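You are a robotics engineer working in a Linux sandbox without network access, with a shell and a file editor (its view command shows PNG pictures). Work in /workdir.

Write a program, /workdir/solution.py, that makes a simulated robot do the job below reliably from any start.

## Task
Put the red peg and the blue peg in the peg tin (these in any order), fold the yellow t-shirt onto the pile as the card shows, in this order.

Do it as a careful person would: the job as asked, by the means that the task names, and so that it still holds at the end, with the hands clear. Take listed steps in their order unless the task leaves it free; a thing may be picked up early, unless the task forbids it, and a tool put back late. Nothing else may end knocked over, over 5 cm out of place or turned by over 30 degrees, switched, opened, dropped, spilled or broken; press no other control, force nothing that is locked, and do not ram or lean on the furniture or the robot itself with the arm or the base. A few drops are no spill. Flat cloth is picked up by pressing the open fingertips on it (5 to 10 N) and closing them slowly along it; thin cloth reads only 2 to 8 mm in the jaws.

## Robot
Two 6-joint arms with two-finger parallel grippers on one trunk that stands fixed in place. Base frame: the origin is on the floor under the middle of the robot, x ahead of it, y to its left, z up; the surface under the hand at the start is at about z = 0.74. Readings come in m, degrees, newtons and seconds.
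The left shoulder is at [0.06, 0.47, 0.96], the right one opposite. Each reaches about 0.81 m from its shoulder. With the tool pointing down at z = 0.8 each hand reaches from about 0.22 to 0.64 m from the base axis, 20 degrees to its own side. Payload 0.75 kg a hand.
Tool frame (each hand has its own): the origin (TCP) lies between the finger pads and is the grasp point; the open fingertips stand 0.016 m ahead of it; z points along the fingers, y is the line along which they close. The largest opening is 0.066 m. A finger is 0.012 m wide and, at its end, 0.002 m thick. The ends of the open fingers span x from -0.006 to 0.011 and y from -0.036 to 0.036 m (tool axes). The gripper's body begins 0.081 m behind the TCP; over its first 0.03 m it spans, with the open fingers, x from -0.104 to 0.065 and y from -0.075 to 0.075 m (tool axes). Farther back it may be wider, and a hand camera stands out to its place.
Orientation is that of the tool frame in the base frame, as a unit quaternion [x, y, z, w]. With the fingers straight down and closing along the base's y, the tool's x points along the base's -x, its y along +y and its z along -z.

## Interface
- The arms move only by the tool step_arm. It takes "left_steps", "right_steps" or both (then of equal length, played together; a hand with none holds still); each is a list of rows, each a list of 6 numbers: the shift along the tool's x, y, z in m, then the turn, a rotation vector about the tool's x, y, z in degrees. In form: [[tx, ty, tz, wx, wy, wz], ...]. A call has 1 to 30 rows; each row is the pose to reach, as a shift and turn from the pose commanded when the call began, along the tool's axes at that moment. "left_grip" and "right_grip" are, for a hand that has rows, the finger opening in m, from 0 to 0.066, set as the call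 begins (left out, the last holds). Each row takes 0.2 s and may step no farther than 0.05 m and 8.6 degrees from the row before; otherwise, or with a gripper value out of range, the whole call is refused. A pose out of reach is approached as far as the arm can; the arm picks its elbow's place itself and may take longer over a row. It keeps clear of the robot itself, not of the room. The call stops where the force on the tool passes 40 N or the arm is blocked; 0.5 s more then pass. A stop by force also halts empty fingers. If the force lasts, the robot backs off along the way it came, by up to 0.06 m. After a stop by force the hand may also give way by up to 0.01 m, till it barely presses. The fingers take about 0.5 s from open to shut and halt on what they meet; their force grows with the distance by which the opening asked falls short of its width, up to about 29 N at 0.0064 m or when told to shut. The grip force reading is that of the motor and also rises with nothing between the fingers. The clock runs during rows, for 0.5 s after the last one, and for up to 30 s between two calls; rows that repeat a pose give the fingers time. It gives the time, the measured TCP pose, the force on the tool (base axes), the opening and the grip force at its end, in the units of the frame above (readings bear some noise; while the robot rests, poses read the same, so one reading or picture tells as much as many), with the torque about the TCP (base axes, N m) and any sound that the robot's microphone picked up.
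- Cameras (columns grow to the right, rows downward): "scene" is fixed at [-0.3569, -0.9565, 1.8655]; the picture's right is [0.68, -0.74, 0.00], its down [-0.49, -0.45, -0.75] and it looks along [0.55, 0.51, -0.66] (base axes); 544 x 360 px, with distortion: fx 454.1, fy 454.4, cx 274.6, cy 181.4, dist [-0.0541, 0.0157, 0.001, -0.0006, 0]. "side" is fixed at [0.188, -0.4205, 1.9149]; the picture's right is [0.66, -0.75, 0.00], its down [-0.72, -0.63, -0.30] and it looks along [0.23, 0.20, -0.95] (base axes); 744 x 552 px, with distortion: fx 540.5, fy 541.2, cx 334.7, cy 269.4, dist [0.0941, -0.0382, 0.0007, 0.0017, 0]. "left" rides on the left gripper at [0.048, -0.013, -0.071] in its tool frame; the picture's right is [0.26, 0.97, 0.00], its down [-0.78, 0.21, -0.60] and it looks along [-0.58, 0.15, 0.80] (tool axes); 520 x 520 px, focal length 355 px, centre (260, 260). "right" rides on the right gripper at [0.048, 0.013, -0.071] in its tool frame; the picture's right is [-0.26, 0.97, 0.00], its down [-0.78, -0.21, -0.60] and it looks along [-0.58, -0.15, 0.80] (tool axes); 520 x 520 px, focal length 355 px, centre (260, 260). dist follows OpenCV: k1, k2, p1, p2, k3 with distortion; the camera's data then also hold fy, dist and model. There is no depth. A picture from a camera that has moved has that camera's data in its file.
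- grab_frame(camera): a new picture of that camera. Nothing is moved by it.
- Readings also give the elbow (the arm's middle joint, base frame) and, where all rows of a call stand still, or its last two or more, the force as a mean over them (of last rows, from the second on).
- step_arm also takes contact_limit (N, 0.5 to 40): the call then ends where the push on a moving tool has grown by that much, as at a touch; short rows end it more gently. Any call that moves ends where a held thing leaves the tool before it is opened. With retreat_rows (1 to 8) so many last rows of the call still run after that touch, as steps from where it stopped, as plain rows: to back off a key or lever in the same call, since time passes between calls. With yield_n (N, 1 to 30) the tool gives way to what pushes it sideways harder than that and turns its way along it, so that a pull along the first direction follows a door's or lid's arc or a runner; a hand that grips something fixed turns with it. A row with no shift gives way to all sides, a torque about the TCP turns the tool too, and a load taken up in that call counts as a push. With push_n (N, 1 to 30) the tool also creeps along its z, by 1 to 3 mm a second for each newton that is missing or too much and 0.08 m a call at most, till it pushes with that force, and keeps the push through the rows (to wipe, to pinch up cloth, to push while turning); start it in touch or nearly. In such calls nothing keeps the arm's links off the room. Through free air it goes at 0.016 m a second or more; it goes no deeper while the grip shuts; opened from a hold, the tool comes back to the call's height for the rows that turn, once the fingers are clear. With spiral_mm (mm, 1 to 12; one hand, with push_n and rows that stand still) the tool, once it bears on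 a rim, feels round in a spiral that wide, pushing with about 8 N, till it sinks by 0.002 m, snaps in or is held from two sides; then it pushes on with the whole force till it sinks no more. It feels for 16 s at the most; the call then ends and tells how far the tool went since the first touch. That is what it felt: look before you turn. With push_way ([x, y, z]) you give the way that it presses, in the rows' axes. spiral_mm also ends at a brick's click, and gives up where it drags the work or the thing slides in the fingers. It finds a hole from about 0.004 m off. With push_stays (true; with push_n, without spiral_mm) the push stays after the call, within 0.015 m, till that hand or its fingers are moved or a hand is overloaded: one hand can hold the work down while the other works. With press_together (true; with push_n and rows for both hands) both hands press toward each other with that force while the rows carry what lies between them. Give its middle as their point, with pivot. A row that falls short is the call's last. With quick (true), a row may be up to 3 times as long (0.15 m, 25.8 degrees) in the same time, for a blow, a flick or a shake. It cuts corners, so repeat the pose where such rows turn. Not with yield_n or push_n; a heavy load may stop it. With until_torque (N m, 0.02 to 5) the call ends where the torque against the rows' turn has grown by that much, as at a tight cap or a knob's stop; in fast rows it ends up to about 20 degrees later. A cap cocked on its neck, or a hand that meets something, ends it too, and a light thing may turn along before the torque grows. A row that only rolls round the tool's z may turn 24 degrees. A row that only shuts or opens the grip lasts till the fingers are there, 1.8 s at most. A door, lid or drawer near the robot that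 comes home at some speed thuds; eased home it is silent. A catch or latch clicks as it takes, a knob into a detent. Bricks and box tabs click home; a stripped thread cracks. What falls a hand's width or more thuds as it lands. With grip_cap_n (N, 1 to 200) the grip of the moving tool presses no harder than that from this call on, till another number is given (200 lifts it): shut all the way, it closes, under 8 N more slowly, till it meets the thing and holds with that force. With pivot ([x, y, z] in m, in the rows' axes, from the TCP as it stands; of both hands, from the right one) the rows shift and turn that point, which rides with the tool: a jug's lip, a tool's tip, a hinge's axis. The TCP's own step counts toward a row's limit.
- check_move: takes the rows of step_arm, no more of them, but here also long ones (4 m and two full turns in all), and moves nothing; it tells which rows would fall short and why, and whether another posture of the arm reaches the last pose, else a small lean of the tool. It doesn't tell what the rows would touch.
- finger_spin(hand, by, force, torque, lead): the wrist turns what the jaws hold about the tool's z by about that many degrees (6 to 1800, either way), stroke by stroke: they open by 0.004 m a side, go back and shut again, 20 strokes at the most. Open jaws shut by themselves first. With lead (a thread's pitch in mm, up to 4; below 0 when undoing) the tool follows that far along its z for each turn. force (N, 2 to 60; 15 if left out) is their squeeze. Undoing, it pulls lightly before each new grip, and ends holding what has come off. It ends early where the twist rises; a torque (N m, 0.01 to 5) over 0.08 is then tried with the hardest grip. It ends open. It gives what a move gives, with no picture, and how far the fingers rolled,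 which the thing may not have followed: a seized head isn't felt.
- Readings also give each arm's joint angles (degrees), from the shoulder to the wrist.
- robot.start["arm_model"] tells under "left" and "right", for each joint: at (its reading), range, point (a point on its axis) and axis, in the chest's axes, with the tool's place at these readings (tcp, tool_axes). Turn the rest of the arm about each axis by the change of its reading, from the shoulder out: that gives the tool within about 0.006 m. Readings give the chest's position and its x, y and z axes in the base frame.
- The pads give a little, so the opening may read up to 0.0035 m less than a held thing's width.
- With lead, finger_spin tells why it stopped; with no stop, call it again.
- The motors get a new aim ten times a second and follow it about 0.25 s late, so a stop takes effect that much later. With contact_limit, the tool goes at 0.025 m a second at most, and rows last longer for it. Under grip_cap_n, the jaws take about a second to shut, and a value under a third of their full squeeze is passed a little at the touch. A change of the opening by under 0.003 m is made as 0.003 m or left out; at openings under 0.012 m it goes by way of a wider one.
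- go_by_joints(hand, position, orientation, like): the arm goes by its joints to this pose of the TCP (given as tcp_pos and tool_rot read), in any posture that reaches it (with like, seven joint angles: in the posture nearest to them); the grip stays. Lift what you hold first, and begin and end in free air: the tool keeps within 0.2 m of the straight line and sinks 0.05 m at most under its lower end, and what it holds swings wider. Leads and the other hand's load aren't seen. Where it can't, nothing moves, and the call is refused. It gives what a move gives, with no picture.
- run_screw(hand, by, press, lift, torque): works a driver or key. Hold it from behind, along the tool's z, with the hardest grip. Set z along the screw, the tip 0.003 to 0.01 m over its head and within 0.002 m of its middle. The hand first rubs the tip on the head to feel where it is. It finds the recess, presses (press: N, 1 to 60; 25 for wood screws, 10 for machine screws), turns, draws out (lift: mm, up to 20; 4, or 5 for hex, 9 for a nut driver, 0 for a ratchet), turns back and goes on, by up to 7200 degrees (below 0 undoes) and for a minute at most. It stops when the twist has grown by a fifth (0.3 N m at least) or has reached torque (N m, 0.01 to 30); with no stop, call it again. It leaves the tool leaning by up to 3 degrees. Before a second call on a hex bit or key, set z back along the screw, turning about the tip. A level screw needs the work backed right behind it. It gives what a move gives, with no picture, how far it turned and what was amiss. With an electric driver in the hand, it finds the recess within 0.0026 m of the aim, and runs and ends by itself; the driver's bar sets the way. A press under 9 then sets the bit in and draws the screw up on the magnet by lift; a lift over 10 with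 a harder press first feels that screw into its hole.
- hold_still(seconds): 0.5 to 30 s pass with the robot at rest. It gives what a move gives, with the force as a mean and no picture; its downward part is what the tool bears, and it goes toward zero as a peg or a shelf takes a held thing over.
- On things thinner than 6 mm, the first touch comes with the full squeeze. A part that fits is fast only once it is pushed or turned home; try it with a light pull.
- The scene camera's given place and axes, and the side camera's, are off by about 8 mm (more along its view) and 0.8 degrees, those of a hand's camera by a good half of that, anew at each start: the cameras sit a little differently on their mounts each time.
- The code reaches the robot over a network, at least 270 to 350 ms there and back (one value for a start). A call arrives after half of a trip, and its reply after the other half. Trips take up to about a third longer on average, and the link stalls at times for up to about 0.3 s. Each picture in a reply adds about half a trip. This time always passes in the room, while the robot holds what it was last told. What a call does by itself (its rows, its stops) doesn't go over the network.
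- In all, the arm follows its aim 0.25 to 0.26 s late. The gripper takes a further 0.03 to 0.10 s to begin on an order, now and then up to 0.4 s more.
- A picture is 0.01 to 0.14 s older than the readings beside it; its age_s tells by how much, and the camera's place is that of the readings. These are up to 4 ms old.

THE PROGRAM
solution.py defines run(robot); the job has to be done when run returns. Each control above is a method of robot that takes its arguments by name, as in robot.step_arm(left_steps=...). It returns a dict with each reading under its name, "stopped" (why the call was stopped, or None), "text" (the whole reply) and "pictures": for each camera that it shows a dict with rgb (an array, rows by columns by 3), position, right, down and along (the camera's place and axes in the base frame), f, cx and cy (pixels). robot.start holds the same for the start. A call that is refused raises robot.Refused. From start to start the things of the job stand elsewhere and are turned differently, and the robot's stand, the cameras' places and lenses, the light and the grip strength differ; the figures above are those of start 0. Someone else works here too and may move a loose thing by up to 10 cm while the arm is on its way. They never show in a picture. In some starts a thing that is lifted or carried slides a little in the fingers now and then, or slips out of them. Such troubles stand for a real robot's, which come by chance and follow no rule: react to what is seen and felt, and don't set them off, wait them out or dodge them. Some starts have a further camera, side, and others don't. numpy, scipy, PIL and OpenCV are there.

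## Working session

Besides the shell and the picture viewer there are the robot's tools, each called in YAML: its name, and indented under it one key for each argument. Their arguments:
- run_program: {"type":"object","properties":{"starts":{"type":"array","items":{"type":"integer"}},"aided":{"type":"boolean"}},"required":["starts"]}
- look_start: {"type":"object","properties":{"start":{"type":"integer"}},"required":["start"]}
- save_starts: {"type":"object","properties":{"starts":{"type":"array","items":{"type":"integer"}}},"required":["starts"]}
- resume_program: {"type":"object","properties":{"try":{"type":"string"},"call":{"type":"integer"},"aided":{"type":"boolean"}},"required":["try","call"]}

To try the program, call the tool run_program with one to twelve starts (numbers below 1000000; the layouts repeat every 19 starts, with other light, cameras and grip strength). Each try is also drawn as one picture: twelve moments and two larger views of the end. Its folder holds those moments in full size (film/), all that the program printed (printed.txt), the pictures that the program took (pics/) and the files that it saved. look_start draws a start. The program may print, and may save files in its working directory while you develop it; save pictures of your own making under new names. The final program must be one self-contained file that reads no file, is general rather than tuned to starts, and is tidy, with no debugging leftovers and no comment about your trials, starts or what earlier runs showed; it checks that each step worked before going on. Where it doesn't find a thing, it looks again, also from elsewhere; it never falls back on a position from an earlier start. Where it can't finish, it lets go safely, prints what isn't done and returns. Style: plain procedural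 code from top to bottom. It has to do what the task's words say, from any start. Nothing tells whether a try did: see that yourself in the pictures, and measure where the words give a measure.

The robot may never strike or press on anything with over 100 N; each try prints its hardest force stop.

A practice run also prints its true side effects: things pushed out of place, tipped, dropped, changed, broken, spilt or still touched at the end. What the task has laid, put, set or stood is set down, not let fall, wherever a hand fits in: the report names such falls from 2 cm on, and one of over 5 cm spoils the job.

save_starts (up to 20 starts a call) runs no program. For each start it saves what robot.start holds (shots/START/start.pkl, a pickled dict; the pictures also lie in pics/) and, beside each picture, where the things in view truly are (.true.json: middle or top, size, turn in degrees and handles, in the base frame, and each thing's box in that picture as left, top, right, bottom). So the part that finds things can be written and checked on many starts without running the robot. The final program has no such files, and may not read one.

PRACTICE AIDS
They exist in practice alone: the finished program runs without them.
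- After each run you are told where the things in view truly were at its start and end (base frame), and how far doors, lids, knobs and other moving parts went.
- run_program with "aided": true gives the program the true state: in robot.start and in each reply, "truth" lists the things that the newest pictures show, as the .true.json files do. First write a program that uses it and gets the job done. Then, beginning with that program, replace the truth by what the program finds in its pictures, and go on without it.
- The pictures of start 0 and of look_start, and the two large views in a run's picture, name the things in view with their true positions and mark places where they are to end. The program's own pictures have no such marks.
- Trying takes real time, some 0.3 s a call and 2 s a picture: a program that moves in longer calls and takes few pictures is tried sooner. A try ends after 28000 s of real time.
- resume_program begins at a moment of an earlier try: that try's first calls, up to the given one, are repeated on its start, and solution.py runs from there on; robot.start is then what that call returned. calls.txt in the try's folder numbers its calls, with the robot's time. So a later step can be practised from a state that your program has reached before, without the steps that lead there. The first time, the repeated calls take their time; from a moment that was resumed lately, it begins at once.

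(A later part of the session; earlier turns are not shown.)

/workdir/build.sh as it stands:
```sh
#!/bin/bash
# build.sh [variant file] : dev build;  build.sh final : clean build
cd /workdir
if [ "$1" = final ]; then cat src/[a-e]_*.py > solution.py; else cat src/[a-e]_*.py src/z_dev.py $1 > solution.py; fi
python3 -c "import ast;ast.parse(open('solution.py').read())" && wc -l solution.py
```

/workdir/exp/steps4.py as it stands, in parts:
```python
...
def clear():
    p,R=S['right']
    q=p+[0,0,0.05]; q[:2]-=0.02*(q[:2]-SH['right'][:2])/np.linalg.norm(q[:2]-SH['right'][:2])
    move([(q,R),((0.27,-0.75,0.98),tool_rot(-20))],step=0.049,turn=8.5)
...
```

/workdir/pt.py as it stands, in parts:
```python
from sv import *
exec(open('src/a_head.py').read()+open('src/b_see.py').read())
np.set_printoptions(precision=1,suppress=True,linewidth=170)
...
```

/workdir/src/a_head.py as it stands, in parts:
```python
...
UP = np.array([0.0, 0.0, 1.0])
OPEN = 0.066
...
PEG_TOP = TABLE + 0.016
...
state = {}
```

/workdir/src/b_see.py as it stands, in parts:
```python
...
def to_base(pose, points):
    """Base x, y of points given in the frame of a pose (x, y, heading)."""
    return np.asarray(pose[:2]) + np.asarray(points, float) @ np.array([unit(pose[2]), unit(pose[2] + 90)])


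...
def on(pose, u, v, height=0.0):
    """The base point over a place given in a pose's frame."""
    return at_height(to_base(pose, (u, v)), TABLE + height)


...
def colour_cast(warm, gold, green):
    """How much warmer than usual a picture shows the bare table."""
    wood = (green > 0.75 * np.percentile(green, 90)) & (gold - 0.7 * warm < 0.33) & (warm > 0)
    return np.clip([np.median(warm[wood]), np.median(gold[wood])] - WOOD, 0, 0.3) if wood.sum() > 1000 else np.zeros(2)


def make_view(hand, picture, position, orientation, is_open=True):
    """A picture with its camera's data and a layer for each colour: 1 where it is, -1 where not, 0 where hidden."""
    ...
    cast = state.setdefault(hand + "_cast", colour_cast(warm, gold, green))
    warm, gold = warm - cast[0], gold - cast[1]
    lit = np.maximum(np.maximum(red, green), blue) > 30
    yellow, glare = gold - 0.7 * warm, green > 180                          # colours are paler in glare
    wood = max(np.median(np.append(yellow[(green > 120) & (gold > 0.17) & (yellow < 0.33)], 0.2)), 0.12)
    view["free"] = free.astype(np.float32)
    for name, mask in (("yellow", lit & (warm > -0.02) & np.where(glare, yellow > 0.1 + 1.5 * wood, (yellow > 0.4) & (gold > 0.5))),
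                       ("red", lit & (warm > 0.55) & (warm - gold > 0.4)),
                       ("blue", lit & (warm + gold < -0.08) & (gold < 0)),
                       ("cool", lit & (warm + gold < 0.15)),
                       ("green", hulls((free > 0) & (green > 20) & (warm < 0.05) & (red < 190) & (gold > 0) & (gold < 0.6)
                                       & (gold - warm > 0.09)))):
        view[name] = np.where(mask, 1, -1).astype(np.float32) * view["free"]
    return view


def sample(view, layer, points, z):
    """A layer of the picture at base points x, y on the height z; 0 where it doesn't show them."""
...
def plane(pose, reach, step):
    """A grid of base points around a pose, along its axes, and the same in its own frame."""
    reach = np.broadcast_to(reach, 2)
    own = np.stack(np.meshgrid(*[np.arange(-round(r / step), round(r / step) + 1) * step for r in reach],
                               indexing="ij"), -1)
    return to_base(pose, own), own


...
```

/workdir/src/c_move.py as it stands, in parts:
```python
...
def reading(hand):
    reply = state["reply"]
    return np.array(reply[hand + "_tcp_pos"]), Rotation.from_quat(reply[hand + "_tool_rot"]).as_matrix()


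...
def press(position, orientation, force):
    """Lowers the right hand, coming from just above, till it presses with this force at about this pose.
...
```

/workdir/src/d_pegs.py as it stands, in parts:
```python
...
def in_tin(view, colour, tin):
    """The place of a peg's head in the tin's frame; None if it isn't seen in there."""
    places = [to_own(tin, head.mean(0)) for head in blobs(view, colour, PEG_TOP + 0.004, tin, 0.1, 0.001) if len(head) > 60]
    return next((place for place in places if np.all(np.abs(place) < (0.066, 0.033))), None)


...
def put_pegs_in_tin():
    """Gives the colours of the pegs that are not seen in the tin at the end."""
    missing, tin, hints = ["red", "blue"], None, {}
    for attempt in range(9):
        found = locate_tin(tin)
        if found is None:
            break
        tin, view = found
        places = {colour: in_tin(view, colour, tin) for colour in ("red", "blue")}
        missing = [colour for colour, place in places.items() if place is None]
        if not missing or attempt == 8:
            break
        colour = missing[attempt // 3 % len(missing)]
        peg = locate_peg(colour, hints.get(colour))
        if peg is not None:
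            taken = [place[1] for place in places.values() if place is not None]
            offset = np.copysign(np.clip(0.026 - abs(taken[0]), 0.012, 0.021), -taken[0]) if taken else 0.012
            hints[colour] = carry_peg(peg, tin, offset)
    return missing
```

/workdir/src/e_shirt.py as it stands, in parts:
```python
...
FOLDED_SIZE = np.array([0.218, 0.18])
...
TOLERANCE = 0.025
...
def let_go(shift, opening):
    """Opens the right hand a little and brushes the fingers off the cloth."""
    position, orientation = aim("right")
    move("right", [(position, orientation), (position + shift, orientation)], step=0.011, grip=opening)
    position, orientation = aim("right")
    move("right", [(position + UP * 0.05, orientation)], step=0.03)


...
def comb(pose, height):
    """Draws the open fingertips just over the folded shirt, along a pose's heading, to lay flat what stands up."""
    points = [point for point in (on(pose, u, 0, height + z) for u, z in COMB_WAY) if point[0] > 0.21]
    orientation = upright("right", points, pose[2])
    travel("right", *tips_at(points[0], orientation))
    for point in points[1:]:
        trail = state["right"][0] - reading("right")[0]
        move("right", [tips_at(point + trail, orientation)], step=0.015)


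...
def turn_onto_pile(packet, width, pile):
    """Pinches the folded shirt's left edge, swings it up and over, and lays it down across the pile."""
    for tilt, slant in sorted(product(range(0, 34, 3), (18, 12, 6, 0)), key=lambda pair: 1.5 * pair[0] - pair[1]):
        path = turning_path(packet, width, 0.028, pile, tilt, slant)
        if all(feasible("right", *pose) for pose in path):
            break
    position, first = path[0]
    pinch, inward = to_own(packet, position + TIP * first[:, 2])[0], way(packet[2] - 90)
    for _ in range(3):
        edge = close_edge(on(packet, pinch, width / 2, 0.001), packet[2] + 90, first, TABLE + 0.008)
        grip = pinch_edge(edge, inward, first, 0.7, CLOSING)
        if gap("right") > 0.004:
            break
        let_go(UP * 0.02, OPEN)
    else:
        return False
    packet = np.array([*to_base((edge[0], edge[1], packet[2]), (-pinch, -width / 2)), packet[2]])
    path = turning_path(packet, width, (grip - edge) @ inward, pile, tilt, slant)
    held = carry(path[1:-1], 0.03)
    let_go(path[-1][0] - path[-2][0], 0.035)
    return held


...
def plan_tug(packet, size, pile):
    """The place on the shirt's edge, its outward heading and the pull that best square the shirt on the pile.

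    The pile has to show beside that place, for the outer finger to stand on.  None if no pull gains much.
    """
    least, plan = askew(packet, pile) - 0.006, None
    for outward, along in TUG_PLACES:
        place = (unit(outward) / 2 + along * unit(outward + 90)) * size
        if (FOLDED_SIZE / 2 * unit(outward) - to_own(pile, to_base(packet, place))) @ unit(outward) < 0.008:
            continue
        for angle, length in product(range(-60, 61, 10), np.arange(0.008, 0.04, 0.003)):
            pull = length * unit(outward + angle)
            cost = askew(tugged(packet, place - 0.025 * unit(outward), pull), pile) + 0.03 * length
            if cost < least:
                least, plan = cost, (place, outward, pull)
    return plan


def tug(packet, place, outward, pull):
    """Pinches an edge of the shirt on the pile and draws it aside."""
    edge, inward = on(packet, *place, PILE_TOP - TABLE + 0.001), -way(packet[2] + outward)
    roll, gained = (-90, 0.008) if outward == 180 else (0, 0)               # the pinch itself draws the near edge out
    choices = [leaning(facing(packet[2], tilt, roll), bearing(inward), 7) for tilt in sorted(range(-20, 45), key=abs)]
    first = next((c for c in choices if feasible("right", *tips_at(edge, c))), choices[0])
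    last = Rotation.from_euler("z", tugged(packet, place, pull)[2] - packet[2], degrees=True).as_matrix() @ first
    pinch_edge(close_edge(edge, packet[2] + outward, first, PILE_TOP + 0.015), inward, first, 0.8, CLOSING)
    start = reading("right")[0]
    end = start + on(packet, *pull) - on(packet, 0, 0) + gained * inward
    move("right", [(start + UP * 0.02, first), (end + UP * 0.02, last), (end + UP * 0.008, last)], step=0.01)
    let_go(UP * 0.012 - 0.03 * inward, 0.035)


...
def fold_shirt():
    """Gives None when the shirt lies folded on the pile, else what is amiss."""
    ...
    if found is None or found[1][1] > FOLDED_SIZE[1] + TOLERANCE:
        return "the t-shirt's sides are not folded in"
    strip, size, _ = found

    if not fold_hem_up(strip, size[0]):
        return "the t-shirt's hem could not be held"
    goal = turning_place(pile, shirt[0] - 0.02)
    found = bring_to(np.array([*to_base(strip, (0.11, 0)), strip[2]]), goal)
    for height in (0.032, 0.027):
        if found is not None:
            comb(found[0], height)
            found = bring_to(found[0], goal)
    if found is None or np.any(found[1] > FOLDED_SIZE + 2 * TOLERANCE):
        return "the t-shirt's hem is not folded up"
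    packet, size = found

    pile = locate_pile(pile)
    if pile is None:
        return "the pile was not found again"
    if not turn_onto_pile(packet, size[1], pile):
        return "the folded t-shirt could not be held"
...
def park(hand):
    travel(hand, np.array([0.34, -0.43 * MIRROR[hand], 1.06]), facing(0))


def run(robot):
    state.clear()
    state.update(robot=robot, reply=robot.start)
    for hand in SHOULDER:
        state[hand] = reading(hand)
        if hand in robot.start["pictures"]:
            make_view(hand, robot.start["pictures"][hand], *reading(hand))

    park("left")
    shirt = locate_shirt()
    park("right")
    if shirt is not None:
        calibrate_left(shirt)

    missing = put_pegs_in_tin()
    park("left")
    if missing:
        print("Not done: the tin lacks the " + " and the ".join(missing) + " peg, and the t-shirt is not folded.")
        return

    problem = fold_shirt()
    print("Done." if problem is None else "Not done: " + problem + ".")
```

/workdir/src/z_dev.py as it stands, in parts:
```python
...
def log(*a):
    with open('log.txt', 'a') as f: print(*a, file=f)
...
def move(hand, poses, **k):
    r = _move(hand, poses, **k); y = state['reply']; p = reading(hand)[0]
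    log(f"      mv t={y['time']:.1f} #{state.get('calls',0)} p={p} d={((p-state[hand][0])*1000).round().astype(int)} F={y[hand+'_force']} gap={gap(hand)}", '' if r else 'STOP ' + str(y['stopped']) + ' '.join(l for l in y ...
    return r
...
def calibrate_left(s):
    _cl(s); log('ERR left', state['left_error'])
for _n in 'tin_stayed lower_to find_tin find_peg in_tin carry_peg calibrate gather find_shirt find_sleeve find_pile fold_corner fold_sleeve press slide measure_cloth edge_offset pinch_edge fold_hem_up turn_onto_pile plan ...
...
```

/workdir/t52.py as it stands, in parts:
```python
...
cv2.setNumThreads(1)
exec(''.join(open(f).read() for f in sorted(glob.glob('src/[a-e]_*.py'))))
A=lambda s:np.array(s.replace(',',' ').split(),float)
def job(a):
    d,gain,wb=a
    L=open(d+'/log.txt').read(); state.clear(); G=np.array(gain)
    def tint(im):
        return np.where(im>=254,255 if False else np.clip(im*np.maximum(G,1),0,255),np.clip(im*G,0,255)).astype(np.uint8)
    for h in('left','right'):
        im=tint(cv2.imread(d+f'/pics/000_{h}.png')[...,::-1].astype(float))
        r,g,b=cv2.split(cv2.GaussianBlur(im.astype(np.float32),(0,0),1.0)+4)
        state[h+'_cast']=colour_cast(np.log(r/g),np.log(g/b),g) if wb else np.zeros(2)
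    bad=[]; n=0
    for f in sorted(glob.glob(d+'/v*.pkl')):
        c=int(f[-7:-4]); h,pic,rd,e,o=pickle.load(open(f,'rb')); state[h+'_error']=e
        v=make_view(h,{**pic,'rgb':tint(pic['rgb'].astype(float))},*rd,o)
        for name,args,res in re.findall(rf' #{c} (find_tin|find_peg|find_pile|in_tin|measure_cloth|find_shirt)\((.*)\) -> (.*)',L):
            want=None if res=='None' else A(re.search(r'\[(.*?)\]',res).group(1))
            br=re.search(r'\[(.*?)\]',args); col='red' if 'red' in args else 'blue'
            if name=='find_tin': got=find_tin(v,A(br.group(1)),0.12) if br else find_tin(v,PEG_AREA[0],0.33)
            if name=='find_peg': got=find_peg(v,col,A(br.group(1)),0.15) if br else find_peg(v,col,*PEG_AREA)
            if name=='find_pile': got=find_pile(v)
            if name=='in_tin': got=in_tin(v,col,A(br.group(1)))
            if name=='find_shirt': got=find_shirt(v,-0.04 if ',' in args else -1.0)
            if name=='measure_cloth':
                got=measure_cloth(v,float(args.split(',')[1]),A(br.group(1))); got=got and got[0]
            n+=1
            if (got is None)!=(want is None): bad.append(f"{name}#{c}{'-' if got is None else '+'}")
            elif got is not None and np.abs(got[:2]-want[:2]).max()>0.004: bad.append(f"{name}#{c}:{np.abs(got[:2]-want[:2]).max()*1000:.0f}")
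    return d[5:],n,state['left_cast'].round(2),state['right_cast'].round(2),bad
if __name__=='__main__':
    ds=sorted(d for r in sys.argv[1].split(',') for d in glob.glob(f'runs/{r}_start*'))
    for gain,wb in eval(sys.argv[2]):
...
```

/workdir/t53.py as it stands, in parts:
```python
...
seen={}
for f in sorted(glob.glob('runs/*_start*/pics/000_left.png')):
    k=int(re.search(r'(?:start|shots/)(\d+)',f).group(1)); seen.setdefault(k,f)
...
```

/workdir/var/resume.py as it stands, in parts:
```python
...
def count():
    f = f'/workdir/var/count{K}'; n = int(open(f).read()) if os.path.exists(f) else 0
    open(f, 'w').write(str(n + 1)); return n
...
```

View /workdir/v/a.png

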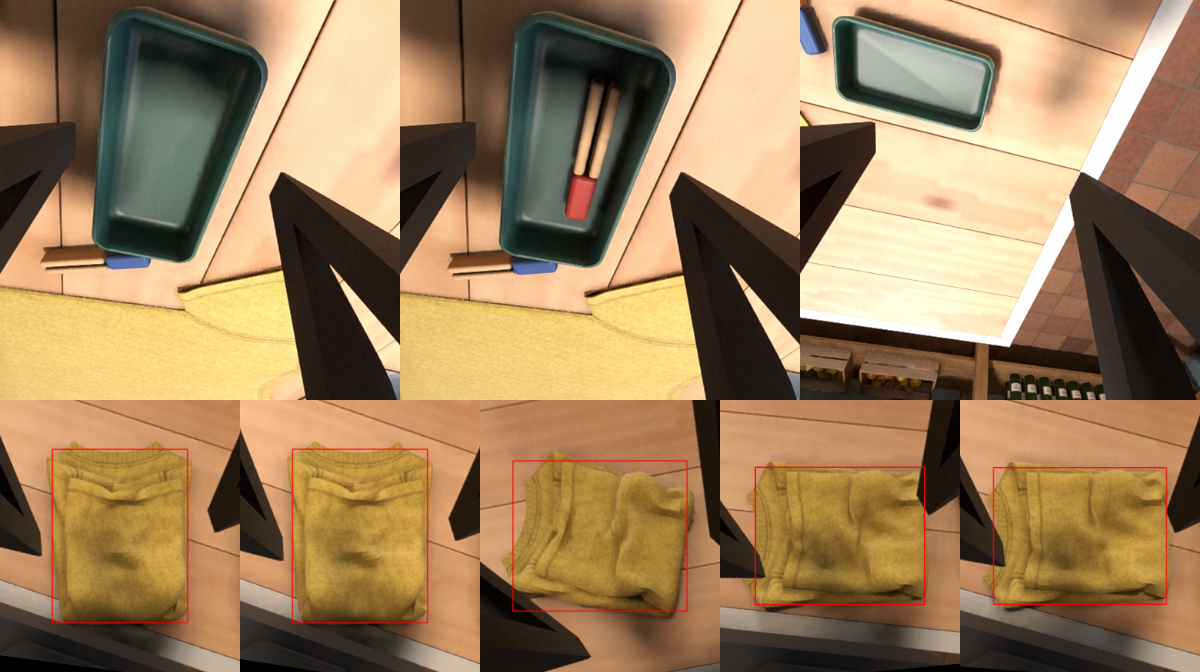

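```bash
cd /workdir && sed -n '/#170 measure/,/#190 measure/p' runs/057_start1335/log.txt | cut -c1-420; cat > t54.py <<'E'
import pickle,glob,re,sys,numpy as np,cv2
exec(''.join(open(f).read() for f in sorted(glob.glob('src/[a-e]_*.py'))))
A=lambda s:np.array(s.replace(',',' ').split(),float)
rows=[]
for d in sorted(d for r in ('027','031','041','045','052','057') for d in glob.glob(f'runs/{r}_start*')):
    L=open(d+'/log.txt').read(); state.clear()
    im=cv2.imread(d+'/pics/000_left.png')[...,::-1]; r,g,b=cv2.split(cv2.GaussianBlur(im.astype(np.float32),(0,0),1.0)+4)
    cast=state['left_cast']=colour_cast(np.log(r/g),np.log(g/b),g)
    ev=[(int(c),'tin',A(t),res) for c,t,res in re.findall(r'#(\d+) in_tin\(view,blue,\[(.*?)\]\) -> (.*)',L)]+[(int(c),'peg',A(res),res) for c,res in re.findall(r'#(\d+) find_peg\(view,blue.* -> \[(.*)\]',L)]
    firstblue=min([c for c,k,_,_ in ev if k=='peg']+[999])
    for c,k,p,res in sorted(ev,key=lambda e:e[0]):
        h,pic,rd,e,o=pickle.load(open(d+f'/v{c:03d}.pkl','rb')); state['left_error']=e; v=make_view(h,pic,*rd,o)
        r,g,b=cv2.split(cv2.GaussianBlur(pic['rgb'].astype(np.float32),(0,0),1.0)+4); v['w'],v['g'],v['lit']=np.log(r/g)-cast[0],np.log(g/b)-cast[1],np.maximum(g,b)
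        pts,_=plane(p,(0.066,0.033),0.001) if k=='tin' else plane((*to_base(p,(0.027,0)),p[2]),(0.022,0.012),0.001)
        W,G,B,F=[sample(v,n,pts,PEG_TOP) for n in('w','g','blue','free')]
        rows.append((d[5:],c,k+('' if k=='peg' else '+' if c>firstblue else '-'),[int(((B>0)&(G<t)).sum()) for t in (0,-.05,-.1,-.15,-.2,-.25)]))
for k,rev in (('tin-',True),('tin+',False),('peg',False)):
    R=sorted((r for r in rows if r[2]==k),key=lambda r:r[3][2]+r[3][3]+0.01*r[3][0],reverse=rev); print(k,len(R))
    for r in R[:7]: print('  ',*r)
E
python3 t54.py
```

```text
272.0 #170 measure_cloth(view,0.7520,[ 0.304 -0.488 20.116]) -> ([ 0.301 -0.49  19.616],[0.218 0.17 ],#)
      mv t=274.8 #171 p=[ 0.227  -0.5146  0.8173] d=[0 0 0] F=[1.5, 0.2, 3.9] gap=0.0657 STOP Noneright hand out of reach, approached as far as the arm can: row 7 (row 7: the arm would meet the robot's body; short by 0.007 m and 0.0 degrees) 
      mv t=275.8 #172 p=[ 0.2269 -0.5146  0.817 ] d=[0 0 0] F=[0.9, -0.1, 3.7] gap=0.0657 STOP Noneright hand out of reach, approached as far as the arm can: row 1 (row 1: the arm would meet the robot's body; short by 0.008 m and 0.0 degrees) 
      mv t=277.2 #173 p=[ 0.2483 -0.5066  0.7946] d=[-6  0 -1] F=[-5.1, -0.3, 3.6] gap=0.0657  
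      mv t=278.7 #174 p=[ 0.2834 -0.4958  0.7889] d=[-5  1 -1] F=[-4.9, -0.1, 1.7] gap=0.0657  
      mv t=280.1 #175 p=[ 0.3147 -0.486   0.7871] d=[-5 -1 -1] F=[-5.6, -0.5, 1.5] gap=0.0657  
      mv t=281.6 #176 p=[ 0.3519 -0.4724  0.7872] d=[-7 -2 -2] F=[-6.0, -0.4, 1.7] gap=0.0657  
      mv t=283.2 #177 p=[ 0.3962 -0.4559  0.7876] d=[-6 -1 -3] F=[-6.7, 0.2, 1.5] gap=0.0657  
      mv t=284.6 #178 p=[ 0.4061 -0.4527  0.8202] d=[ -9  -3 -10] F=[0.6, 0.4, -6.4] gap=0.0657  
      mv t=286.7 #179 p=[ 0.2692 -0.4748  1.0044] d=[-3 -2 -8] F=[0.7, -0.3, -4.1] gap=0.0657  
286.7 #180 measure_cloth(view,0.7520,[ 0.301 -0.49  19.616]) -> ([ 0.302 -0.49  20.616],[0.218 0.17 ],#)
      mv t=289.4 #181 p=[ 0.2261 -0.5184  0.8155] d=[0 0 0] F=[0.8, 0.0, 3.7] gap=0.0657 STOP Noneright hand out of reach, approached as far as the arm can: row 7 (row 7: the arm would meet the robot's body; short by 0.009 m and 0.0 degrees) 
      mv t=290.5 #182 p=[ 0.2262 -0.5184  0.8144] d=[0 0 0] F=[0.3, 0.6, 4.2] gap=0.0657 STOP Noneright hand out of reach, approached as far as the arm can: row 1 (row 1: the arm would meet the robot's body; short by 0.009 m and 0.0 degrees) 
      mv t=291.9 #183 p=[ 0.2478 -0.5071  0.7883] d=[-7  0 -3] F=[-4.9, 0.1, 3.7] gap=0.0657  
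      mv t=293.5 #184 p=[ 0.2837 -0.4962  0.7834] d=[-6  1 -2] F=[-5.4, 0.6, 2.2] gap=0.0657  
      mv t=294.9 #185 p=[ 0.3162 -0.4857  0.783 ] d=[-6  0 -2] F=[-5.2, -0.6, 2.6] gap=0.0657  
      mv t=296.3 #186 p=[ 0.3521 -0.4716  0.7821] d=[-7 -1 -3] F=[-6.7, -0.9, 2.3] gap=0.0657  
      mv t=297.9 #187 p=[ 0.3945 -0.4551  0.7837] d=[-7 -2 -3] F=[-6.1, -0.4, 1.5] gap=0.0657  
      mv t=299.4 #188 p=[ 0.4077 -0.4505  0.8128] d=[ -9  -3 -13] F=[0.6, -0.1, -5.5] gap=0.0657  
      mv t=301.4 #189 p=[ 0.2692 -0.4737  1.0031] d=[-3  0 -9] F=[0.9, 0.1, -4.4] gap=0.0657  
301.4 #190 measure_cloth(view,0.7520,[ 0.302 -0.49  20.616]) -> ([ 0.383 -0.445 -9.384],[0.188 0.219],#)
tin- 143
   057_start1331 18 tin- [153, 52, 12, 0, 0, 0]
   057_start1331 40 tin- [150, 57, 8, 0, 0, 0]
   027_start1197 18 tin- [109, 30, 0, 0, 0, 0]
   052_start1304 40 tin- [64, 0, 0, 0, 0, 0]
   052_start1313 18 tin- [51, 15, 0, 0, 0, 0]
   052_start1313 42 tin- [45, 7, 0, 0, 0, 0]
   041_start1290 18 tin- [43, 5, 0, 0, 0, 0]
tin+ 73
   027_start1214 131 tin+ [3, 0, 0, 0, 0, 0]
   027_start1214 92 tin+ [31, 0, 0, 0, 0, 0]
   027_start1214 53 tin+ [33, 0, 0, 0, 0, 0]
   027_start1208 67 tin+ [319, 319, 318, 316, 304, 297]
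   041_start1271 62 tin+ [440, 439, 436, 417, 411, 348]
   057_start1337 62 tin+ [456, 455, 444, 429, 359, 230]
   027_start1209 64 tin+ [550, 550, 542, 383, 237, 165]
peg 149
   041_start1290 42 peg [345, 340, 25, 0, 0, 0]
   041_start1272 44 peg [182, 182, 182, 177, 161, 126]
   045_start1293 42 peg [379, 379, 378, 104, 0, 0]
   041_start1238 44 peg [267, 267, 265, 263, 232, 74]
   045_start1294 42 peg [323, 323, 320, 312, 287, 256]
   052_start1310 49 peg [336, 336, 334, 328, 324, 280]
   057_start1338 44 peg [390, 390, 389, 375, 119, 5]
```

```bash
cd /workdir && python3 - <<'E'
s=open('src/b_see.py').read()
s=s.replace('''("blue", lit & (warm + gold < -0.08) & (gold < 0)),''','''("blue", lit & (warm + gold < -0.08) & (gold < np.where(green > 110, 0, -0.12))),''')
open('src/b_see.py','w').write(s)
s=open('src/d_pegs.py').read()
s=s.replace('''        places = {colour: in_tin(view, colour, tin) for colour in ("red", "blue")}
''','''        places = {colour: in_tin(view, colour, tin) if colour in hints else None for colour in ("red", "blue")}
''')
open('src/d_pegs.py','w').write(s)
E
python3 t52.py 041,045,052,057 "[((1,1,1),1)]"; cat > t55.py <<'E'
import glob,re,numpy as np
A=lambda s:np.array(s.replace(',',' ').split(),float)
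np.set_printoptions(precision=1,suppress=True,linewidth=200)
rows=[]
for d in sorted(d for r in ('027','031','041','045','052','057') for d in glob.glob(f'runs/{r}_start*')):
    L=open(d+'/log.txt').read().split('\n'); k=int(d.split('start')[1]); z=[]
    for i,l in enumerate(L):
        if ' press(' in l:
            want=A(re.search(r'press\(\[(.*?)\]',l).group(1)); p=A(re.search(r'p=\[(.*?)\]',L[i-1]).group(1)); z.append((p[2]-want[2])*1000)
        if 'turn_onto_pile' in l: break
    E=re.findall(r'ERR right \[(.*?)\]','\n'.join(L))
    if len(z)>=6: rows.append([k%19,k,*A(E[-1]),*z[:4],z[-2],z[-1]])
R=np.array(rows)
for l in range(19):
    r=R[R[:,0]==l]
    if len(r): print(l,len(r),'err',r[:,2:5].mean(0),'z',r[:,5:].mean(0),'sd',r[:,5:].std(0),'mean4',r[:,5:9].mean(1))
E
python3 t55.py
```

```text
== (1, 1, 1) 1 8 of 1391
   041_start1236 [0. 0.] [0. 0.] measure_cloth#131:4
   041_start1290 [0. 0.] [0. 0.] find_peg#42:120 find_peg#46+
   045_start1310 [0.17 0.13] [0.04 0.  ] find_tin#16+ find_tin#20+ find_tin#24+
   057_start1331 [0. 0.] [0. 0.] in_tin#18- in_tin#40-
0 3 err [ 1.9 -0.9  1.1] z [ 1.   1.   1.7  2.2  0.4 -0.7] sd [0.  0.2 0.2 0.2 0.2 0.2] mean4 [1.6 1.4 1.4]
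1 6 err [-1.5  4.2 -2. ] z [ 2.5  3.   5.2  6.5 -0.2  0.1] sd [0.1 0.3 0.3 0.4 0.2 0.1] mean4 [4.2 4.1 4.1 4.5 4.5 4.5]
2 4 err [-0.3 -1.5  0.6] z [2.2 1.8 2.7 2.5 0.3 1. ] sd [0.2 0.3 0.2 0.2 0.3 0.1] mean4 [2.3 2.3 2.3 2.3]
3 4 err [2.5 1.1 0.6] z [ 1.8  1.8  2.4  4.   1.3 -0.6] sd [0.3 0.1 0.2 0.6 1.6 0.3] mean4 [2.7 2.4 2.4 2.4]
4 4 err [-0.2 -2.7  0.9] z [ 2.4  1.9 -0.2  0.5 -0.5  1.2] sd [0.1 0.  0.1 0.2 0.3 0.3] mean4 [1.1 1.2 1.1 1.2]
5 5 err [2.9 0.1 0.7] z [ 1.1  1.7  1.1  2.4  0.8 -1.1] sd [0.2 0.2 0.1 0.1 0.9 0.2] mean4 [1.6 1.6 1.6 1.6 1.5]
6 4 err [0.1 2.5 1.6] z [ 0.8  1.2  3.2  4.3 -1.1 -2. ] sd [0.2 0.1 0.2 0.1 0.3 0.1] mean4 [2.3 2.4 2.5 2.3]
7 3 err [ 0.2  1.1 -1.9] z [ 1.6  1.8  1.7  2.4 -0.8 -1.2] sd [0.2 0.2 0.1 0.2 0.4 0.2] mean4 [1.9 1.9 1.9]
8 4 err [1.6 1.2 1.6] z [ 1.5  1.6  3.6  4.3  0.5 -1.8] sd [0.1 0.3 0.3 0.3 0.3 0.3] mean4 [2.8 2.7 2.7 2.8]
9 4 err [-0.7 -0.8  4.9] z [ 2.   1.8  2.   1.9 -0.4  1.6] sd [0.1 0.2 0.2 0.  0.3 0.1] mean4 [2.  2.  2.  1.9]
10 2 err [-1.  -1.5  2.5] z [ 2.6  2.3  1.2  2.5 -0.2  1.8] sd [0.1 0.1 0.  1.3 0.2 0.3] mean4 [2.5 1.8]
11 4 err [-2.1 -2.8  5.4] z [ 2.   1.6  1.8  1.4 -0.4  2.8] sd [0.1 0.2 0.1 0.1 0.3 0.1] mean4 [1.7 1.5 1.7 1.8]
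12 2 err [-1.   1.8 -4.1] z [ 1.5  1.6  1.9  2.  -0.9 -0.7] sd [0.2 0.  0.  0.  0.1 0. ] mean4 [1.8 1.7]
13 2 err [-0.5 -0.6 -3.8] z [ 1.8  1.9  2.7  2.5 -0.1  0.7] sd [0.1 0.  0.  0.2 0.1 0. ] mean4 [2.2 2.2]
14 2 err [-0.4  0.3  0.4] z [ 1.9  1.9  0.7  1.5 -1.1 -0.4] sd [0.1 0.1 0.  0.3 0.2 0.1] mean4 [1.4 1.6]
15 3 err [-3.4  3.2  1.7] z [ 2.4  2.6  4.3  3.3 -0.8  0.4] sd [0.1 0.2 0.1 0.1 0.  0. ] mean4 [3.2 3.1 3.1]
16 3 err [-1.   1.5  5.3] z [ 1.3  1.5  3.3  3.7 -0.7 -0.4] sd [0.2 0.  0.2 0.2 0.1 0.2] mean4 [2.6 2.4 2.3]
17 6 err [-1.5 -4.  -3.1] z [ 1.2  1.1  0.5  1.  -0.7  2.5] sd [0.1 0.3 0.4 0.9 0.9 0.2] mean4 [1.2 1.1 1.  0.9 0.8 0.7]
18 6 err [-3.9 -4.1  0.8] z [ 3.2  2.9  1.1 -0.3 -0.7  4.8] sd [0.3 0.3 0.1 0.8 0.3 0.2] mean4 [1.5 2.3 1.7 1.7 1.6 1.3]
```

```bash
cd /workdir && python3 - <<'E'
s=open('src/e_shirt.py').read()
def rep(a,b):
    global s
    assert s.count(a)==1,a
    s=s.replace(a,b)
rep("if point[0] > 0.21]","if point[0] > 0.235]")
rep('''    for height in (0.032, 0.027):
        if found is not None:
            comb(found[0], height)
''','''    for ahead, height in ((0, 0.032), (0.02, 0.028)):
        if found is not None:
            comb(np.array([*to_base(found[0], (ahead, 0)), found[0][2]]), height)
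''')
rep("np.any(found[1] > FOLDED_SIZE + 2 * TOLERANCE)","np.any(found[1] > FOLDED_SIZE + [2 * TOLERANCE, TOLERANCE])")
rep('''            break
        let_go(UP * 0.02, OPEN)
''','''            break
        move("right", [(reading("right")[0] + UP * 0.015, first)], step=0.01)
        let_go(UP * 0.02, OPEN)
''')
rep('''    roll, gained = (-90, 0.008) if outward == 180 else (0, 0)               # the pinch itself draws the near edge out
''','''    roll = -90 if outward == 180 else 0
''')
rep("on(packet, 0, 0) + gained * inward\n","on(packet, 0, 0) + 0.004 * inward     # the pinch itself draws the edge out a little\n")
rep("pile) + 0.03 * length\n","pile) + 0.03 * length + 0.004 * (outward == 180)\n")
rep('''    problem = fold_shirt()
''','''    problem = fold_shirt()
    park("right")
''')
open('src/e_shirt.py','w').write(s)
E
./build.sh
```

```text
1210 solution.py
```

run_program:
  starts: [1349,1350,1354,1359,1361,1362,1363,1364,1366,1367,1373,1392]

```text
start 1349: the program ran to its end; ended at 381 s after 227 calls; force stops 0; side effects: none; picture: runs/058_start1349/film.png
truly, at the start (base frame, m): red peg middle [0.324, 0.203, 0.748], turned -159.0 degrees; wash tin top [0.395, 0.07, 0.744], turned -90.0 degrees; blue peg middle [0.28, 0.014, 0.748], turned 105.0 degrees; yellow t-shirt middle [0.431, -0.28, 0.742], its own corners (two of the hem, then the upper outer ends) [[0.209, -0.458, 0.742], [0.191, -0.126, 0.742], [0.533, -0.022, 0.743], [0.559, -0.526, 0.743]], the middle of its top edge [0.634, -0.269, 0.742], 100% lying open; peg tin middle [0.395, 0.07, 0.757], turned -90.0 degrees
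truly, at the end (base frame, m): red peg middle [0.414, 0.068, 0.752], turned -90.0 degrees; wash tin top [0.39, 0.072, 0.744], turned -90.0 degrees; blue peg middle [0.375, 0.075, 0.752], turned 89.0 degrees; yellow t-shirt middle [0.336, -0.702, 0.795], its own corners (two of the hem, then the upper outer ends) [[0.433, -0.681, 0.787], [0.399, -0.73, 0.789], [0.404, -0.665, 0.791], [0.366, -0.772, 0.798]], the middle of its top edge [0.454, -0.727, 0.783], 28% lying open; folded blue t-shirt middle [0.344, -0.709, 0.771], turned -105.0 degrees; folded green t-shirt middle [0.354, -0.709, 0.75], turned -108.0 degrees
Done.

start 1350: the program ran to its end; ended at 373 s after 226 calls; force stops 0; side effects: none; picture: runs/058_start1350/film.png
truly, at the start (base frame, m): red peg middle [0.322, 0.293, 0.748], turned -81.0 degrees; wash tin top [0.445, 0.22, 0.744], turned -90.0 degrees; blue peg middle [0.41, 0.106, 0.748], turned 21.0 degrees; yellow t-shirt middle [0.481, -0.13, 0.742], its own corners (two of the hem, then the upper outer ends) [[0.259, -0.308, 0.742], [0.241, 0.024, 0.742], [0.583, 0.128, 0.743], [0.609, -0.376, 0.743]], the middle of its top edge [0.684, -0.119, 0.742], 100% lying open; peg tin middle [0.445, 0.22, 0.757], turned -90.0 degrees
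truly, at the end (base frame, m): red peg middle [0.426, 0.219, 0.752], turned -94.0 degrees; wash tin top [0.446, 0.22, 0.744], turned -90.0 degrees; blue peg middle [0.458, 0.22, 0.752], turned 90.0 degrees; yellow t-shirt middle [0.387, -0.511, 0.795], its own corners (two of the hem, then the upper outer ends) [[0.477, -0.468, 0.788], [0.458, -0.528, 0.792], [0.445, -0.467, 0.79], [0.42, -0.58, 0.8]], the middle of its top edge [0.506, -0.519, 0.783], 28% lying open; folded blue t-shirt middle [0.393, -0.515, 0.771], turned -94.0 degrees; folded green t-shirt middle [0.402, -0.515, 0.75], turned -97.0 degrees; peg tin middle [0.446, 0.22, 0.757], turned -90.0 degrees
Done.

start 1354: the program ran to its end; ended at 373 s after 226 calls; force stops 0; side effects: none; picture: runs/058_start1354/film.png
truly, at the start (base frame, m): red peg middle [0.276, 0.146, 0.748], turned -151.0 degrees; wash tin top [0.395, 0.02, 0.744], turned -90.0 degrees; blue peg middle [0.255, -0.077, 0.748], turned 26.0 degrees; yellow t-shirt middle [0.431, -0.33, 0.742], its own corners (two of the hem, then the upper outer ends) [[0.209, -0.508, 0.742], [0.191, -0.176, 0.742], [0.533, -0.072, 0.743], [0.559, -0.576, 0.743]], the middle of its top edge [0.634, -0.319, 0.742], 100% lying open; peg tin middle [0.395, 0.02, 0.757], turned -90.0 degrees
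truly, at the end (base frame, m): red peg middle [0.41, 0.018, 0.752], turned -90.0 degrees; wash tin top [0.389, 0.021, 0.744], turned -90.0 degrees; blue peg middle [0.376, 0.02, 0.752], turned 89.0 degrees; yellow t-shirt middle [0.362, -0.728, 0.795], its own corners (two of the hem, then the upper outer ends) [[0.427, -0.64, 0.786], [0.433, -0.724, 0.79], [0.398, -0.655, 0.793], [0.412, -0.755, 0.794]], the middle of its top edge [0.476, -0.693, 0.783], 28% lying open; folded blue t-shirt middle [0.367, -0.737, 0.771], turned -72.0 degrees; folded green t-shirt middle [0.376, -0.726, 0.75], turned -75.0 degrees
Done.

start 1359: the program ran to its end; ended at 370 s after 228 calls; force stops 0; side effects: none; picture: runs/058_start1359/film.png
truly, at the start (base frame, m): red peg middle [0.363, 0.332, 0.748], turned -107.0 degrees; wash tin top [0.445, 0.17, 0.744], turned -90.0 degrees; blue peg middle [0.348, 0.129, 0.748], turned -96.0 degrees; yellow t-shirt middle [0.481, -0.18, 0.742], its own corners (two of the hem, then the upper outer ends) [[0.259, -0.358, 0.742], [0.241, -0.026, 0.742], [0.583, 0.078, 0.743], [0.609, -0.426, 0.743]], the middle of its top edge [0.684, -0.169, 0.742], 100% lying open; peg tin middle [0.445, 0.17, 0.757], turned -90.0 degrees
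truly, at the end (base frame, m): red peg middle [0.457, 0.171, 0.752], turned -87.0 degrees; wash tin top [0.439, 0.172, 0.744], turned -89.0 degrees; blue peg middle [0.424, 0.173, 0.752], turned -90.0 degrees; yellow t-shirt middle [0.467, -0.615, 0.795], its own corners (two of the hem, then the upper outer ends) [[0.539, -0.522, 0.788], [0.539, -0.608, 0.79], [0.506, -0.559, 0.787], [0.526, -0.646, 0.797]], the middle of its top edge [0.583, -0.59, 0.783], 27% lying open; folded blue t-shirt middle [0.482, -0.614, 0.771], turned -77.0 degrees; folded green t-shirt middle [0.492, -0.601, 0.75], turned -79.0 degrees; peg tin middle [0.439, 0.172, 0.757], turned -89.0 degrees
Done.

start 1361: the program ran to its end; ended at 370 s after 223 calls; force stops 0; side effects: none; picture: runs/058_start1361/film.png
truly, at the start (base frame, m): red peg middle [0.431, 0.008, 0.748], turned 67.0 degrees; wash tin top [0.326, 0.114, 0.744], turned -177.0 degrees; blue peg middle [0.294, -0.12, 0.748], turned 157.0 degrees; yellow t-shirt middle [0.481, -0.33, 0.742], its own corners (two of the hem, then the upper outer ends) [[0.259, -0.508, 0.742], [0.241, -0.176, 0.742], [0.583, -0.072, 0.743], [0.609, -0.576, 0.743]], the middle of its top edge [0.684, -0.319, 0.742], 100% lying open; peg tin middle [0.326, 0.114, 0.757], turned -177.0 degrees; folded blue t-shirt middle [0.366, -0.677, 0.771], turned -87.0 degrees; folded green t-shirt middle [0.377, -0.671, 0.75], turned -90.0 degrees; folding card middle [0.816, -0.509, 0.873], turned -87.0 degrees
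truly, at the end (base frame, m): red peg middle [0.327, 0.129, 0.752], turned 3.0 degrees; wash tin top [0.326, 0.115, 0.744], turned -177.0 degrees; blue peg middle [0.326, 0.101, 0.752], turned 180.0 degrees; yellow t-shirt middle [0.362, -0.687, 0.796], its own corners (two of the hem, then the upper outer ends) [[0.443, -0.716, 0.79], [0.442, -0.682, 0.8], [0.429, -0.646, 0.794], [0.408, -0.734, 0.798]], the middle of its top edge [0.476, -0.673, 0.783], 26% lying open; folded blue t-shirt middle [0.366, -0.677, 0.771], turned -87.0 degrees; folded green t-shirt middle [0.377, -0.671, 0.75], turned -90.0 degrees; peg tin middle [0.326, 0.115, 0.757], turned -177.0 degrees
Done.

start 1362: the program ran to its end; ended at 350 s after 216 calls; force stops 0; side effects: none; picture: runs/058_start1362/film.png
truly, at the start (base frame, m): red peg middle [0.308, 0.075, 0.748], turned 177.0 degrees; wash tin top [0.445, 0.07, 0.744], turned -90.0 degrees; blue peg middle [0.368, -0.081, 0.748], turned -5.0 degrees; yellow t-shirt middle [0.481, -0.279, 0.742], its own corners (two of the hem, then the upper outer ends) [[0.259, -0.458, 0.742], [0.241, -0.125, 0.742], [0.583, -0.021, 0.743], [0.609, -0.526, 0.743]], the middle of its top edge [0.684, -0.269, 0.742], 100% lying open; peg tin middle [0.445, 0.07, 0.757], turned -90.0 degrees
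truly, at the end (base frame, m): red peg middle [0.456, 0.078, 0.752], turned 90.0 degrees; wash tin top [0.443, 0.073, 0.744], turned -90.0 degrees; blue peg middle [0.429, 0.075, 0.752], turned -89.0 degrees; yellow t-shirt middle [0.473, -0.701, 0.795], its own corners (two of the hem, then the upper outer ends) [[0.548, -0.708, 0.789], [0.551, -0.694, 0.795], [0.504, -0.627, 0.786], [0.533, -0.714, 0.798]], the middle of its top edge [0.585, -0.651, 0.781], 29% lying open; folded blue t-shirt middle [0.48, -0.703, 0.771], turned -70.0 degrees; folded green t-shirt middle [0.489, -0.694, 0.75], turned -73.0 degrees
Done.

start 1363: the program ran to its end; ended at 393 s after 235 calls; force stops 0; side effects: none; picture: runs/058_start1363/film.png
truly, at the start (base frame, m): red peg middle [0.376, 0.231, 0.748], turned 10.0 degrees; wash tin top [0.445, 0.12, 0.744], turned -90.0 degrees; blue peg middle [0.341, 0.0, 0.748], turned -35.0 degrees; yellow t-shirt middle [0.481, -0.23, 0.742], its own corners (two of the hem, then the upper outer ends) [[0.259, -0.408, 0.742], [0.241, -0.076, 0.742], [0.583, 0.028, 0.743], [0.609, -0.476, 0.743]], the middle of its top edge [0.684, -0.219, 0.742], 100% lying open; peg tin middle [0.445, 0.12, 0.757], turned -90.0 degrees
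truly, at the end (base frame, m): red peg middle [0.425, 0.116, 0.752], turned 92.0 degrees; wash tin top [0.445, 0.121, 0.744], turned -90.0 degrees; blue peg middle [0.456, 0.126, 0.752], turned -89.0 degrees; yellow t-shirt middle [0.411, -0.66, 0.796], its own corners (two of the hem, then the upper outer ends) [[0.492, -0.646, 0.789], [0.494, -0.65, 0.794], [0.455, -0.592, 0.79], [0.47, -0.706, 0.8]], the middle of its top edge [0.525, -0.637, 0.781], 26% lying open; folded blue t-shirt middle [0.412, -0.657, 0.771], turned -80.0 degrees; folded green t-shirt middle [0.422, -0.645, 0.75], turned -82.0 degrees; peg tin middle [0.445, 0.121, 0.757], turned -90.0 degrees
Done.

start 1364: the program ran to its end; ended at 347 s after 218 calls; force stops 0; side effects: none; picture: runs/058_start1364/film.png
truly, at the start (base frame, m): red peg middle [0.292, 0.034, 0.748], turned 126.0 degrees; wash tin top [0.445, 0.17, 0.744], turned -90.0 degrees; blue peg middle [0.298, 0.289, 0.748], turned -153.0 degrees; yellow t-shirt middle [0.481, -0.18, 0.742], its own corners (two of the hem, then the upper outer ends) [[0.259, -0.358, 0.742], [0.241, -0.026, 0.742], [0.583, 0.078, 0.743], [0.609, -0.426, 0.743]], the middle of its top edge [0.684, -0.169, 0.742], 100% lying open; peg tin middle [0.445, 0.17, 0.757], turned -90.0 degrees
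truly, at the end (base frame, m): red peg middle [0.466, 0.172, 0.752], turned 90.0 degrees; wash tin top [0.442, 0.171, 0.744], turned -90.0 degrees; blue peg middle [0.428, 0.166, 0.752], turned -90.0 degrees; yellow t-shirt middle [0.493, -0.582, 0.794], its own corners (two of the hem, then the upper outer ends) [[0.54, -0.487, 0.786], [0.569, -0.577, 0.79], [0.528, -0.546, 0.787], [0.558, -0.608, 0.797]], the middle of its top edge [0.604, -0.526, 0.782], 30% lying open; folded blue t-shirt middle [0.498, -0.577, 0.771], turned -67.0 degrees; folded green t-shirt middle [0.506, -0.569, 0.75], turned -70.0 degrees; peg tin middle [0.442, 0.171, 0.757], turned -90.0 degrees
Done.

start 1366: the program ran to its end; ended at 151 s after 106 calls; force stops 0; side effects: none; picture: runs/058_start1366/film.png
truly, at the start (base frame, m): red peg middle [0.328, 0.06, 0.748], turned -82.0 degrees; wash tin top [0.495, 0.12, 0.744], turned -90.0 degrees; blue peg middle [0.392, 0.129, 0.748], turned 123.0 degrees; yellow t-shirt middle [0.531, -0.23, 0.742], its own corners (two of the hem, then the upper outer ends) [[0.309, -0.408, 0.742], [0.291, -0.076, 0.742], [0.633, 0.028, 0.743], [0.659, -0.476, 0.743]], the middle of its top edge [0.734, -0.219, 0.742], 100% lying open; peg tin middle [0.495, 0.12, 0.757], turned -90.0 degrees
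truly, at the end (base frame, m): red peg middle [0.512, 0.125, 0.752], turned -91.0 degrees; wash tin top [0.491, 0.124, 0.744], turned -91.0 degrees; blue peg middle [0.478, 0.13, 0.752], turned 89.0 degrees; yellow t-shirt middle [0.527, -0.226, 0.743], its own corners (two of the hem, then the upper outer ends) [[0.3, -0.372, 0.742], [0.291, -0.074, 0.742], [0.634, 0.027, 0.742], [0.641, -0.475, 0.742]], the middle of its top edge [0.73, -0.223, 0.742], 100% lying open; folded blue t-shirt middle [0.455, -0.606, 0.771], turned -76.0 degrees; folded green t-shirt middle [0.465, -0.594, 0.75], turned -78.0 degrees
Not done: the t-shirt's sides are not folded in.

start 1367: the program ran to its end; ended at 390 s after 226 calls; force stops 1, the hardest at 40 N; side effects: none; picture: runs/058_start1367/film.png
truly, at the start (base frame, m): red peg middle [0.46, 0.207, 0.748], turned 180.0 degrees; wash tin top [0.545, 0.07, 0.744], turned -90.0 degrees; blue peg middle [0.437, 0.078, 0.748], turned 42.0 degrees; yellow t-shirt middle [0.581, -0.279, 0.742], its own corners (two of the hem, then the upper outer ends) [[0.359, -0.458, 0.742], [0.341, -0.125, 0.742], [0.683, -0.021, 0.743], [0.709, -0.525, 0.743]], the middle of its top edge [0.784, -0.269, 0.742], 100% lying open; peg tin middle [0.545, 0.07, 0.757], turned -90.0 degrees
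truly, at the end (base frame, m): red peg middle [0.528, 0.069, 0.752], turned -90.0 degrees; wash tin top [0.538, 0.073, 0.744], turned -87.0 degrees; blue peg middle [0.558, 0.068, 0.752], turned 88.0 degrees; yellow t-shirt middle [0.501, -0.672, 0.795], its own corners (two of the hem, then the upper outer ends) [[0.565, -0.6, 0.79], [0.563, -0.633, 0.79], [0.512, -0.593, 0.79], [0.566, -0.685, 0.802]], the middle of its top edge [0.598, -0.609, 0.783], 27% lying open; folded blue t-shirt middle [0.509, -0.669, 0.771], turned -61.0 degrees; folded green t-shirt middle [0.515, -0.665, 0.75], turned -64.0 degrees
Done.

start 1373: the program ran to its end; ended at 356 s after 226 calls; force stops 2, the hardest at 44 N; side effects: none; picture: runs/058_start1373/film.png
truly, at the start (base frame, m): red peg middle [0.276, 0.146, 0.748], turned -151.0 degrees; wash tin top [0.395, 0.02, 0.744], turned -90.0 degrees; blue peg middle [0.255, -0.077, 0.748], turned 26.0 degrees; yellow t-shirt middle [0.431, -0.33, 0.742], its own corners (two of the hem, then the upper outer ends) [[0.209, -0.508, 0.742], [0.191, -0.176, 0.742], [0.533, -0.072, 0.743], [0.559, -0.576, 0.743]], the middle of its top edge [0.634, -0.319, 0.742], 100% lying open; peg tin middle [0.395, 0.02, 0.757], turned -90.0 degrees; folded blue t-shirt middle [0.367, -0.737, 0.771], turned -72.0 degrees; folded green t-shirt middle [0.376, -0.726, 0.75], turned -75.0 degrees; folding card middle [0.789, -0.509, 0.873], turned -85.0 degrees
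truly, at the end (base frame, m): red peg middle [0.406, 0.02, 0.752], turned -90.0 degrees; wash tin top [0.389, 0.022, 0.744], turned -90.0 degrees; blue peg middle [0.375, 0.022, 0.752], turned 89.0 degrees; yellow t-shirt middle [0.362, -0.738, 0.795], its own corners (two of the hem, then the upper outer ends) [[0.431, -0.722, 0.791], [0.44, -0.734, 0.792], [0.391, -0.675, 0.789], [0.424, -0.766, 0.799]], the middle of its top edge [0.473, -0.681, 0.78], 29% lying open; folded blue t-shirt middle [0.367, -0.737, 0.771], turned -72.0 degrees; folded green t-shirt middle [0.376, -0.726, 0.75], turned -75.0 degrees
Done.

start 1392: the program ran to its end; ended at 376 s after 226 calls; force stops 1, the hardest at 46 N; side effects: none; picture: runs/058_start1392/film.png
truly, at the start (base frame, m): red peg middle [0.276, 0.146, 0.748], turned -151.0 degrees; wash tin top [0.395, 0.02, 0.744], turned -90.0 degrees; blue peg middle [0.255, -0.077, 0.748], turned 26.0 degrees; yellow t-shirt middle [0.431, -0.33, 0.742], its own corners (two of the hem, then the upper outer ends) [[0.209, -0.508, 0.742], [0.191, -0.176, 0.742], [0.533, -0.072, 0.743], [0.559, -0.576, 0.743]], the middle of its top edge [0.634, -0.319, 0.742], 100% lying open; peg tin middle [0.395, 0.02, 0.757], turned -90.0 degrees; folded blue t-shirt middle [0.367, -0.737, 0.771], turned -72.0 degrees
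truly, at the end (base frame, m): red peg middle [0.411, 0.017, 0.752], turned -94.0 degrees; wash tin top [0.391, 0.021, 0.744], turned -90.0 degrees; blue peg middle [0.377, 0.02, 0.752], turned 88.0 degrees; yellow t-shirt middle [0.357, -0.747, 0.795], its own corners (two of the hem, then the upper outer ends) [[0.417, -0.745, 0.789], [0.419, -0.735, 0.794], [0.405, -0.671, 0.785], [0.426, -0.774, 0.805]], the middle of its top edge [0.464, -0.678, 0.783], 29% lying open; folded blue t-shirt middle [0.367, -0.737, 0.771], turned -72.0 degrees; folded green t-shirt middle [0.376, -0.726, 0.75], turned -75.0 degrees
Done.
```

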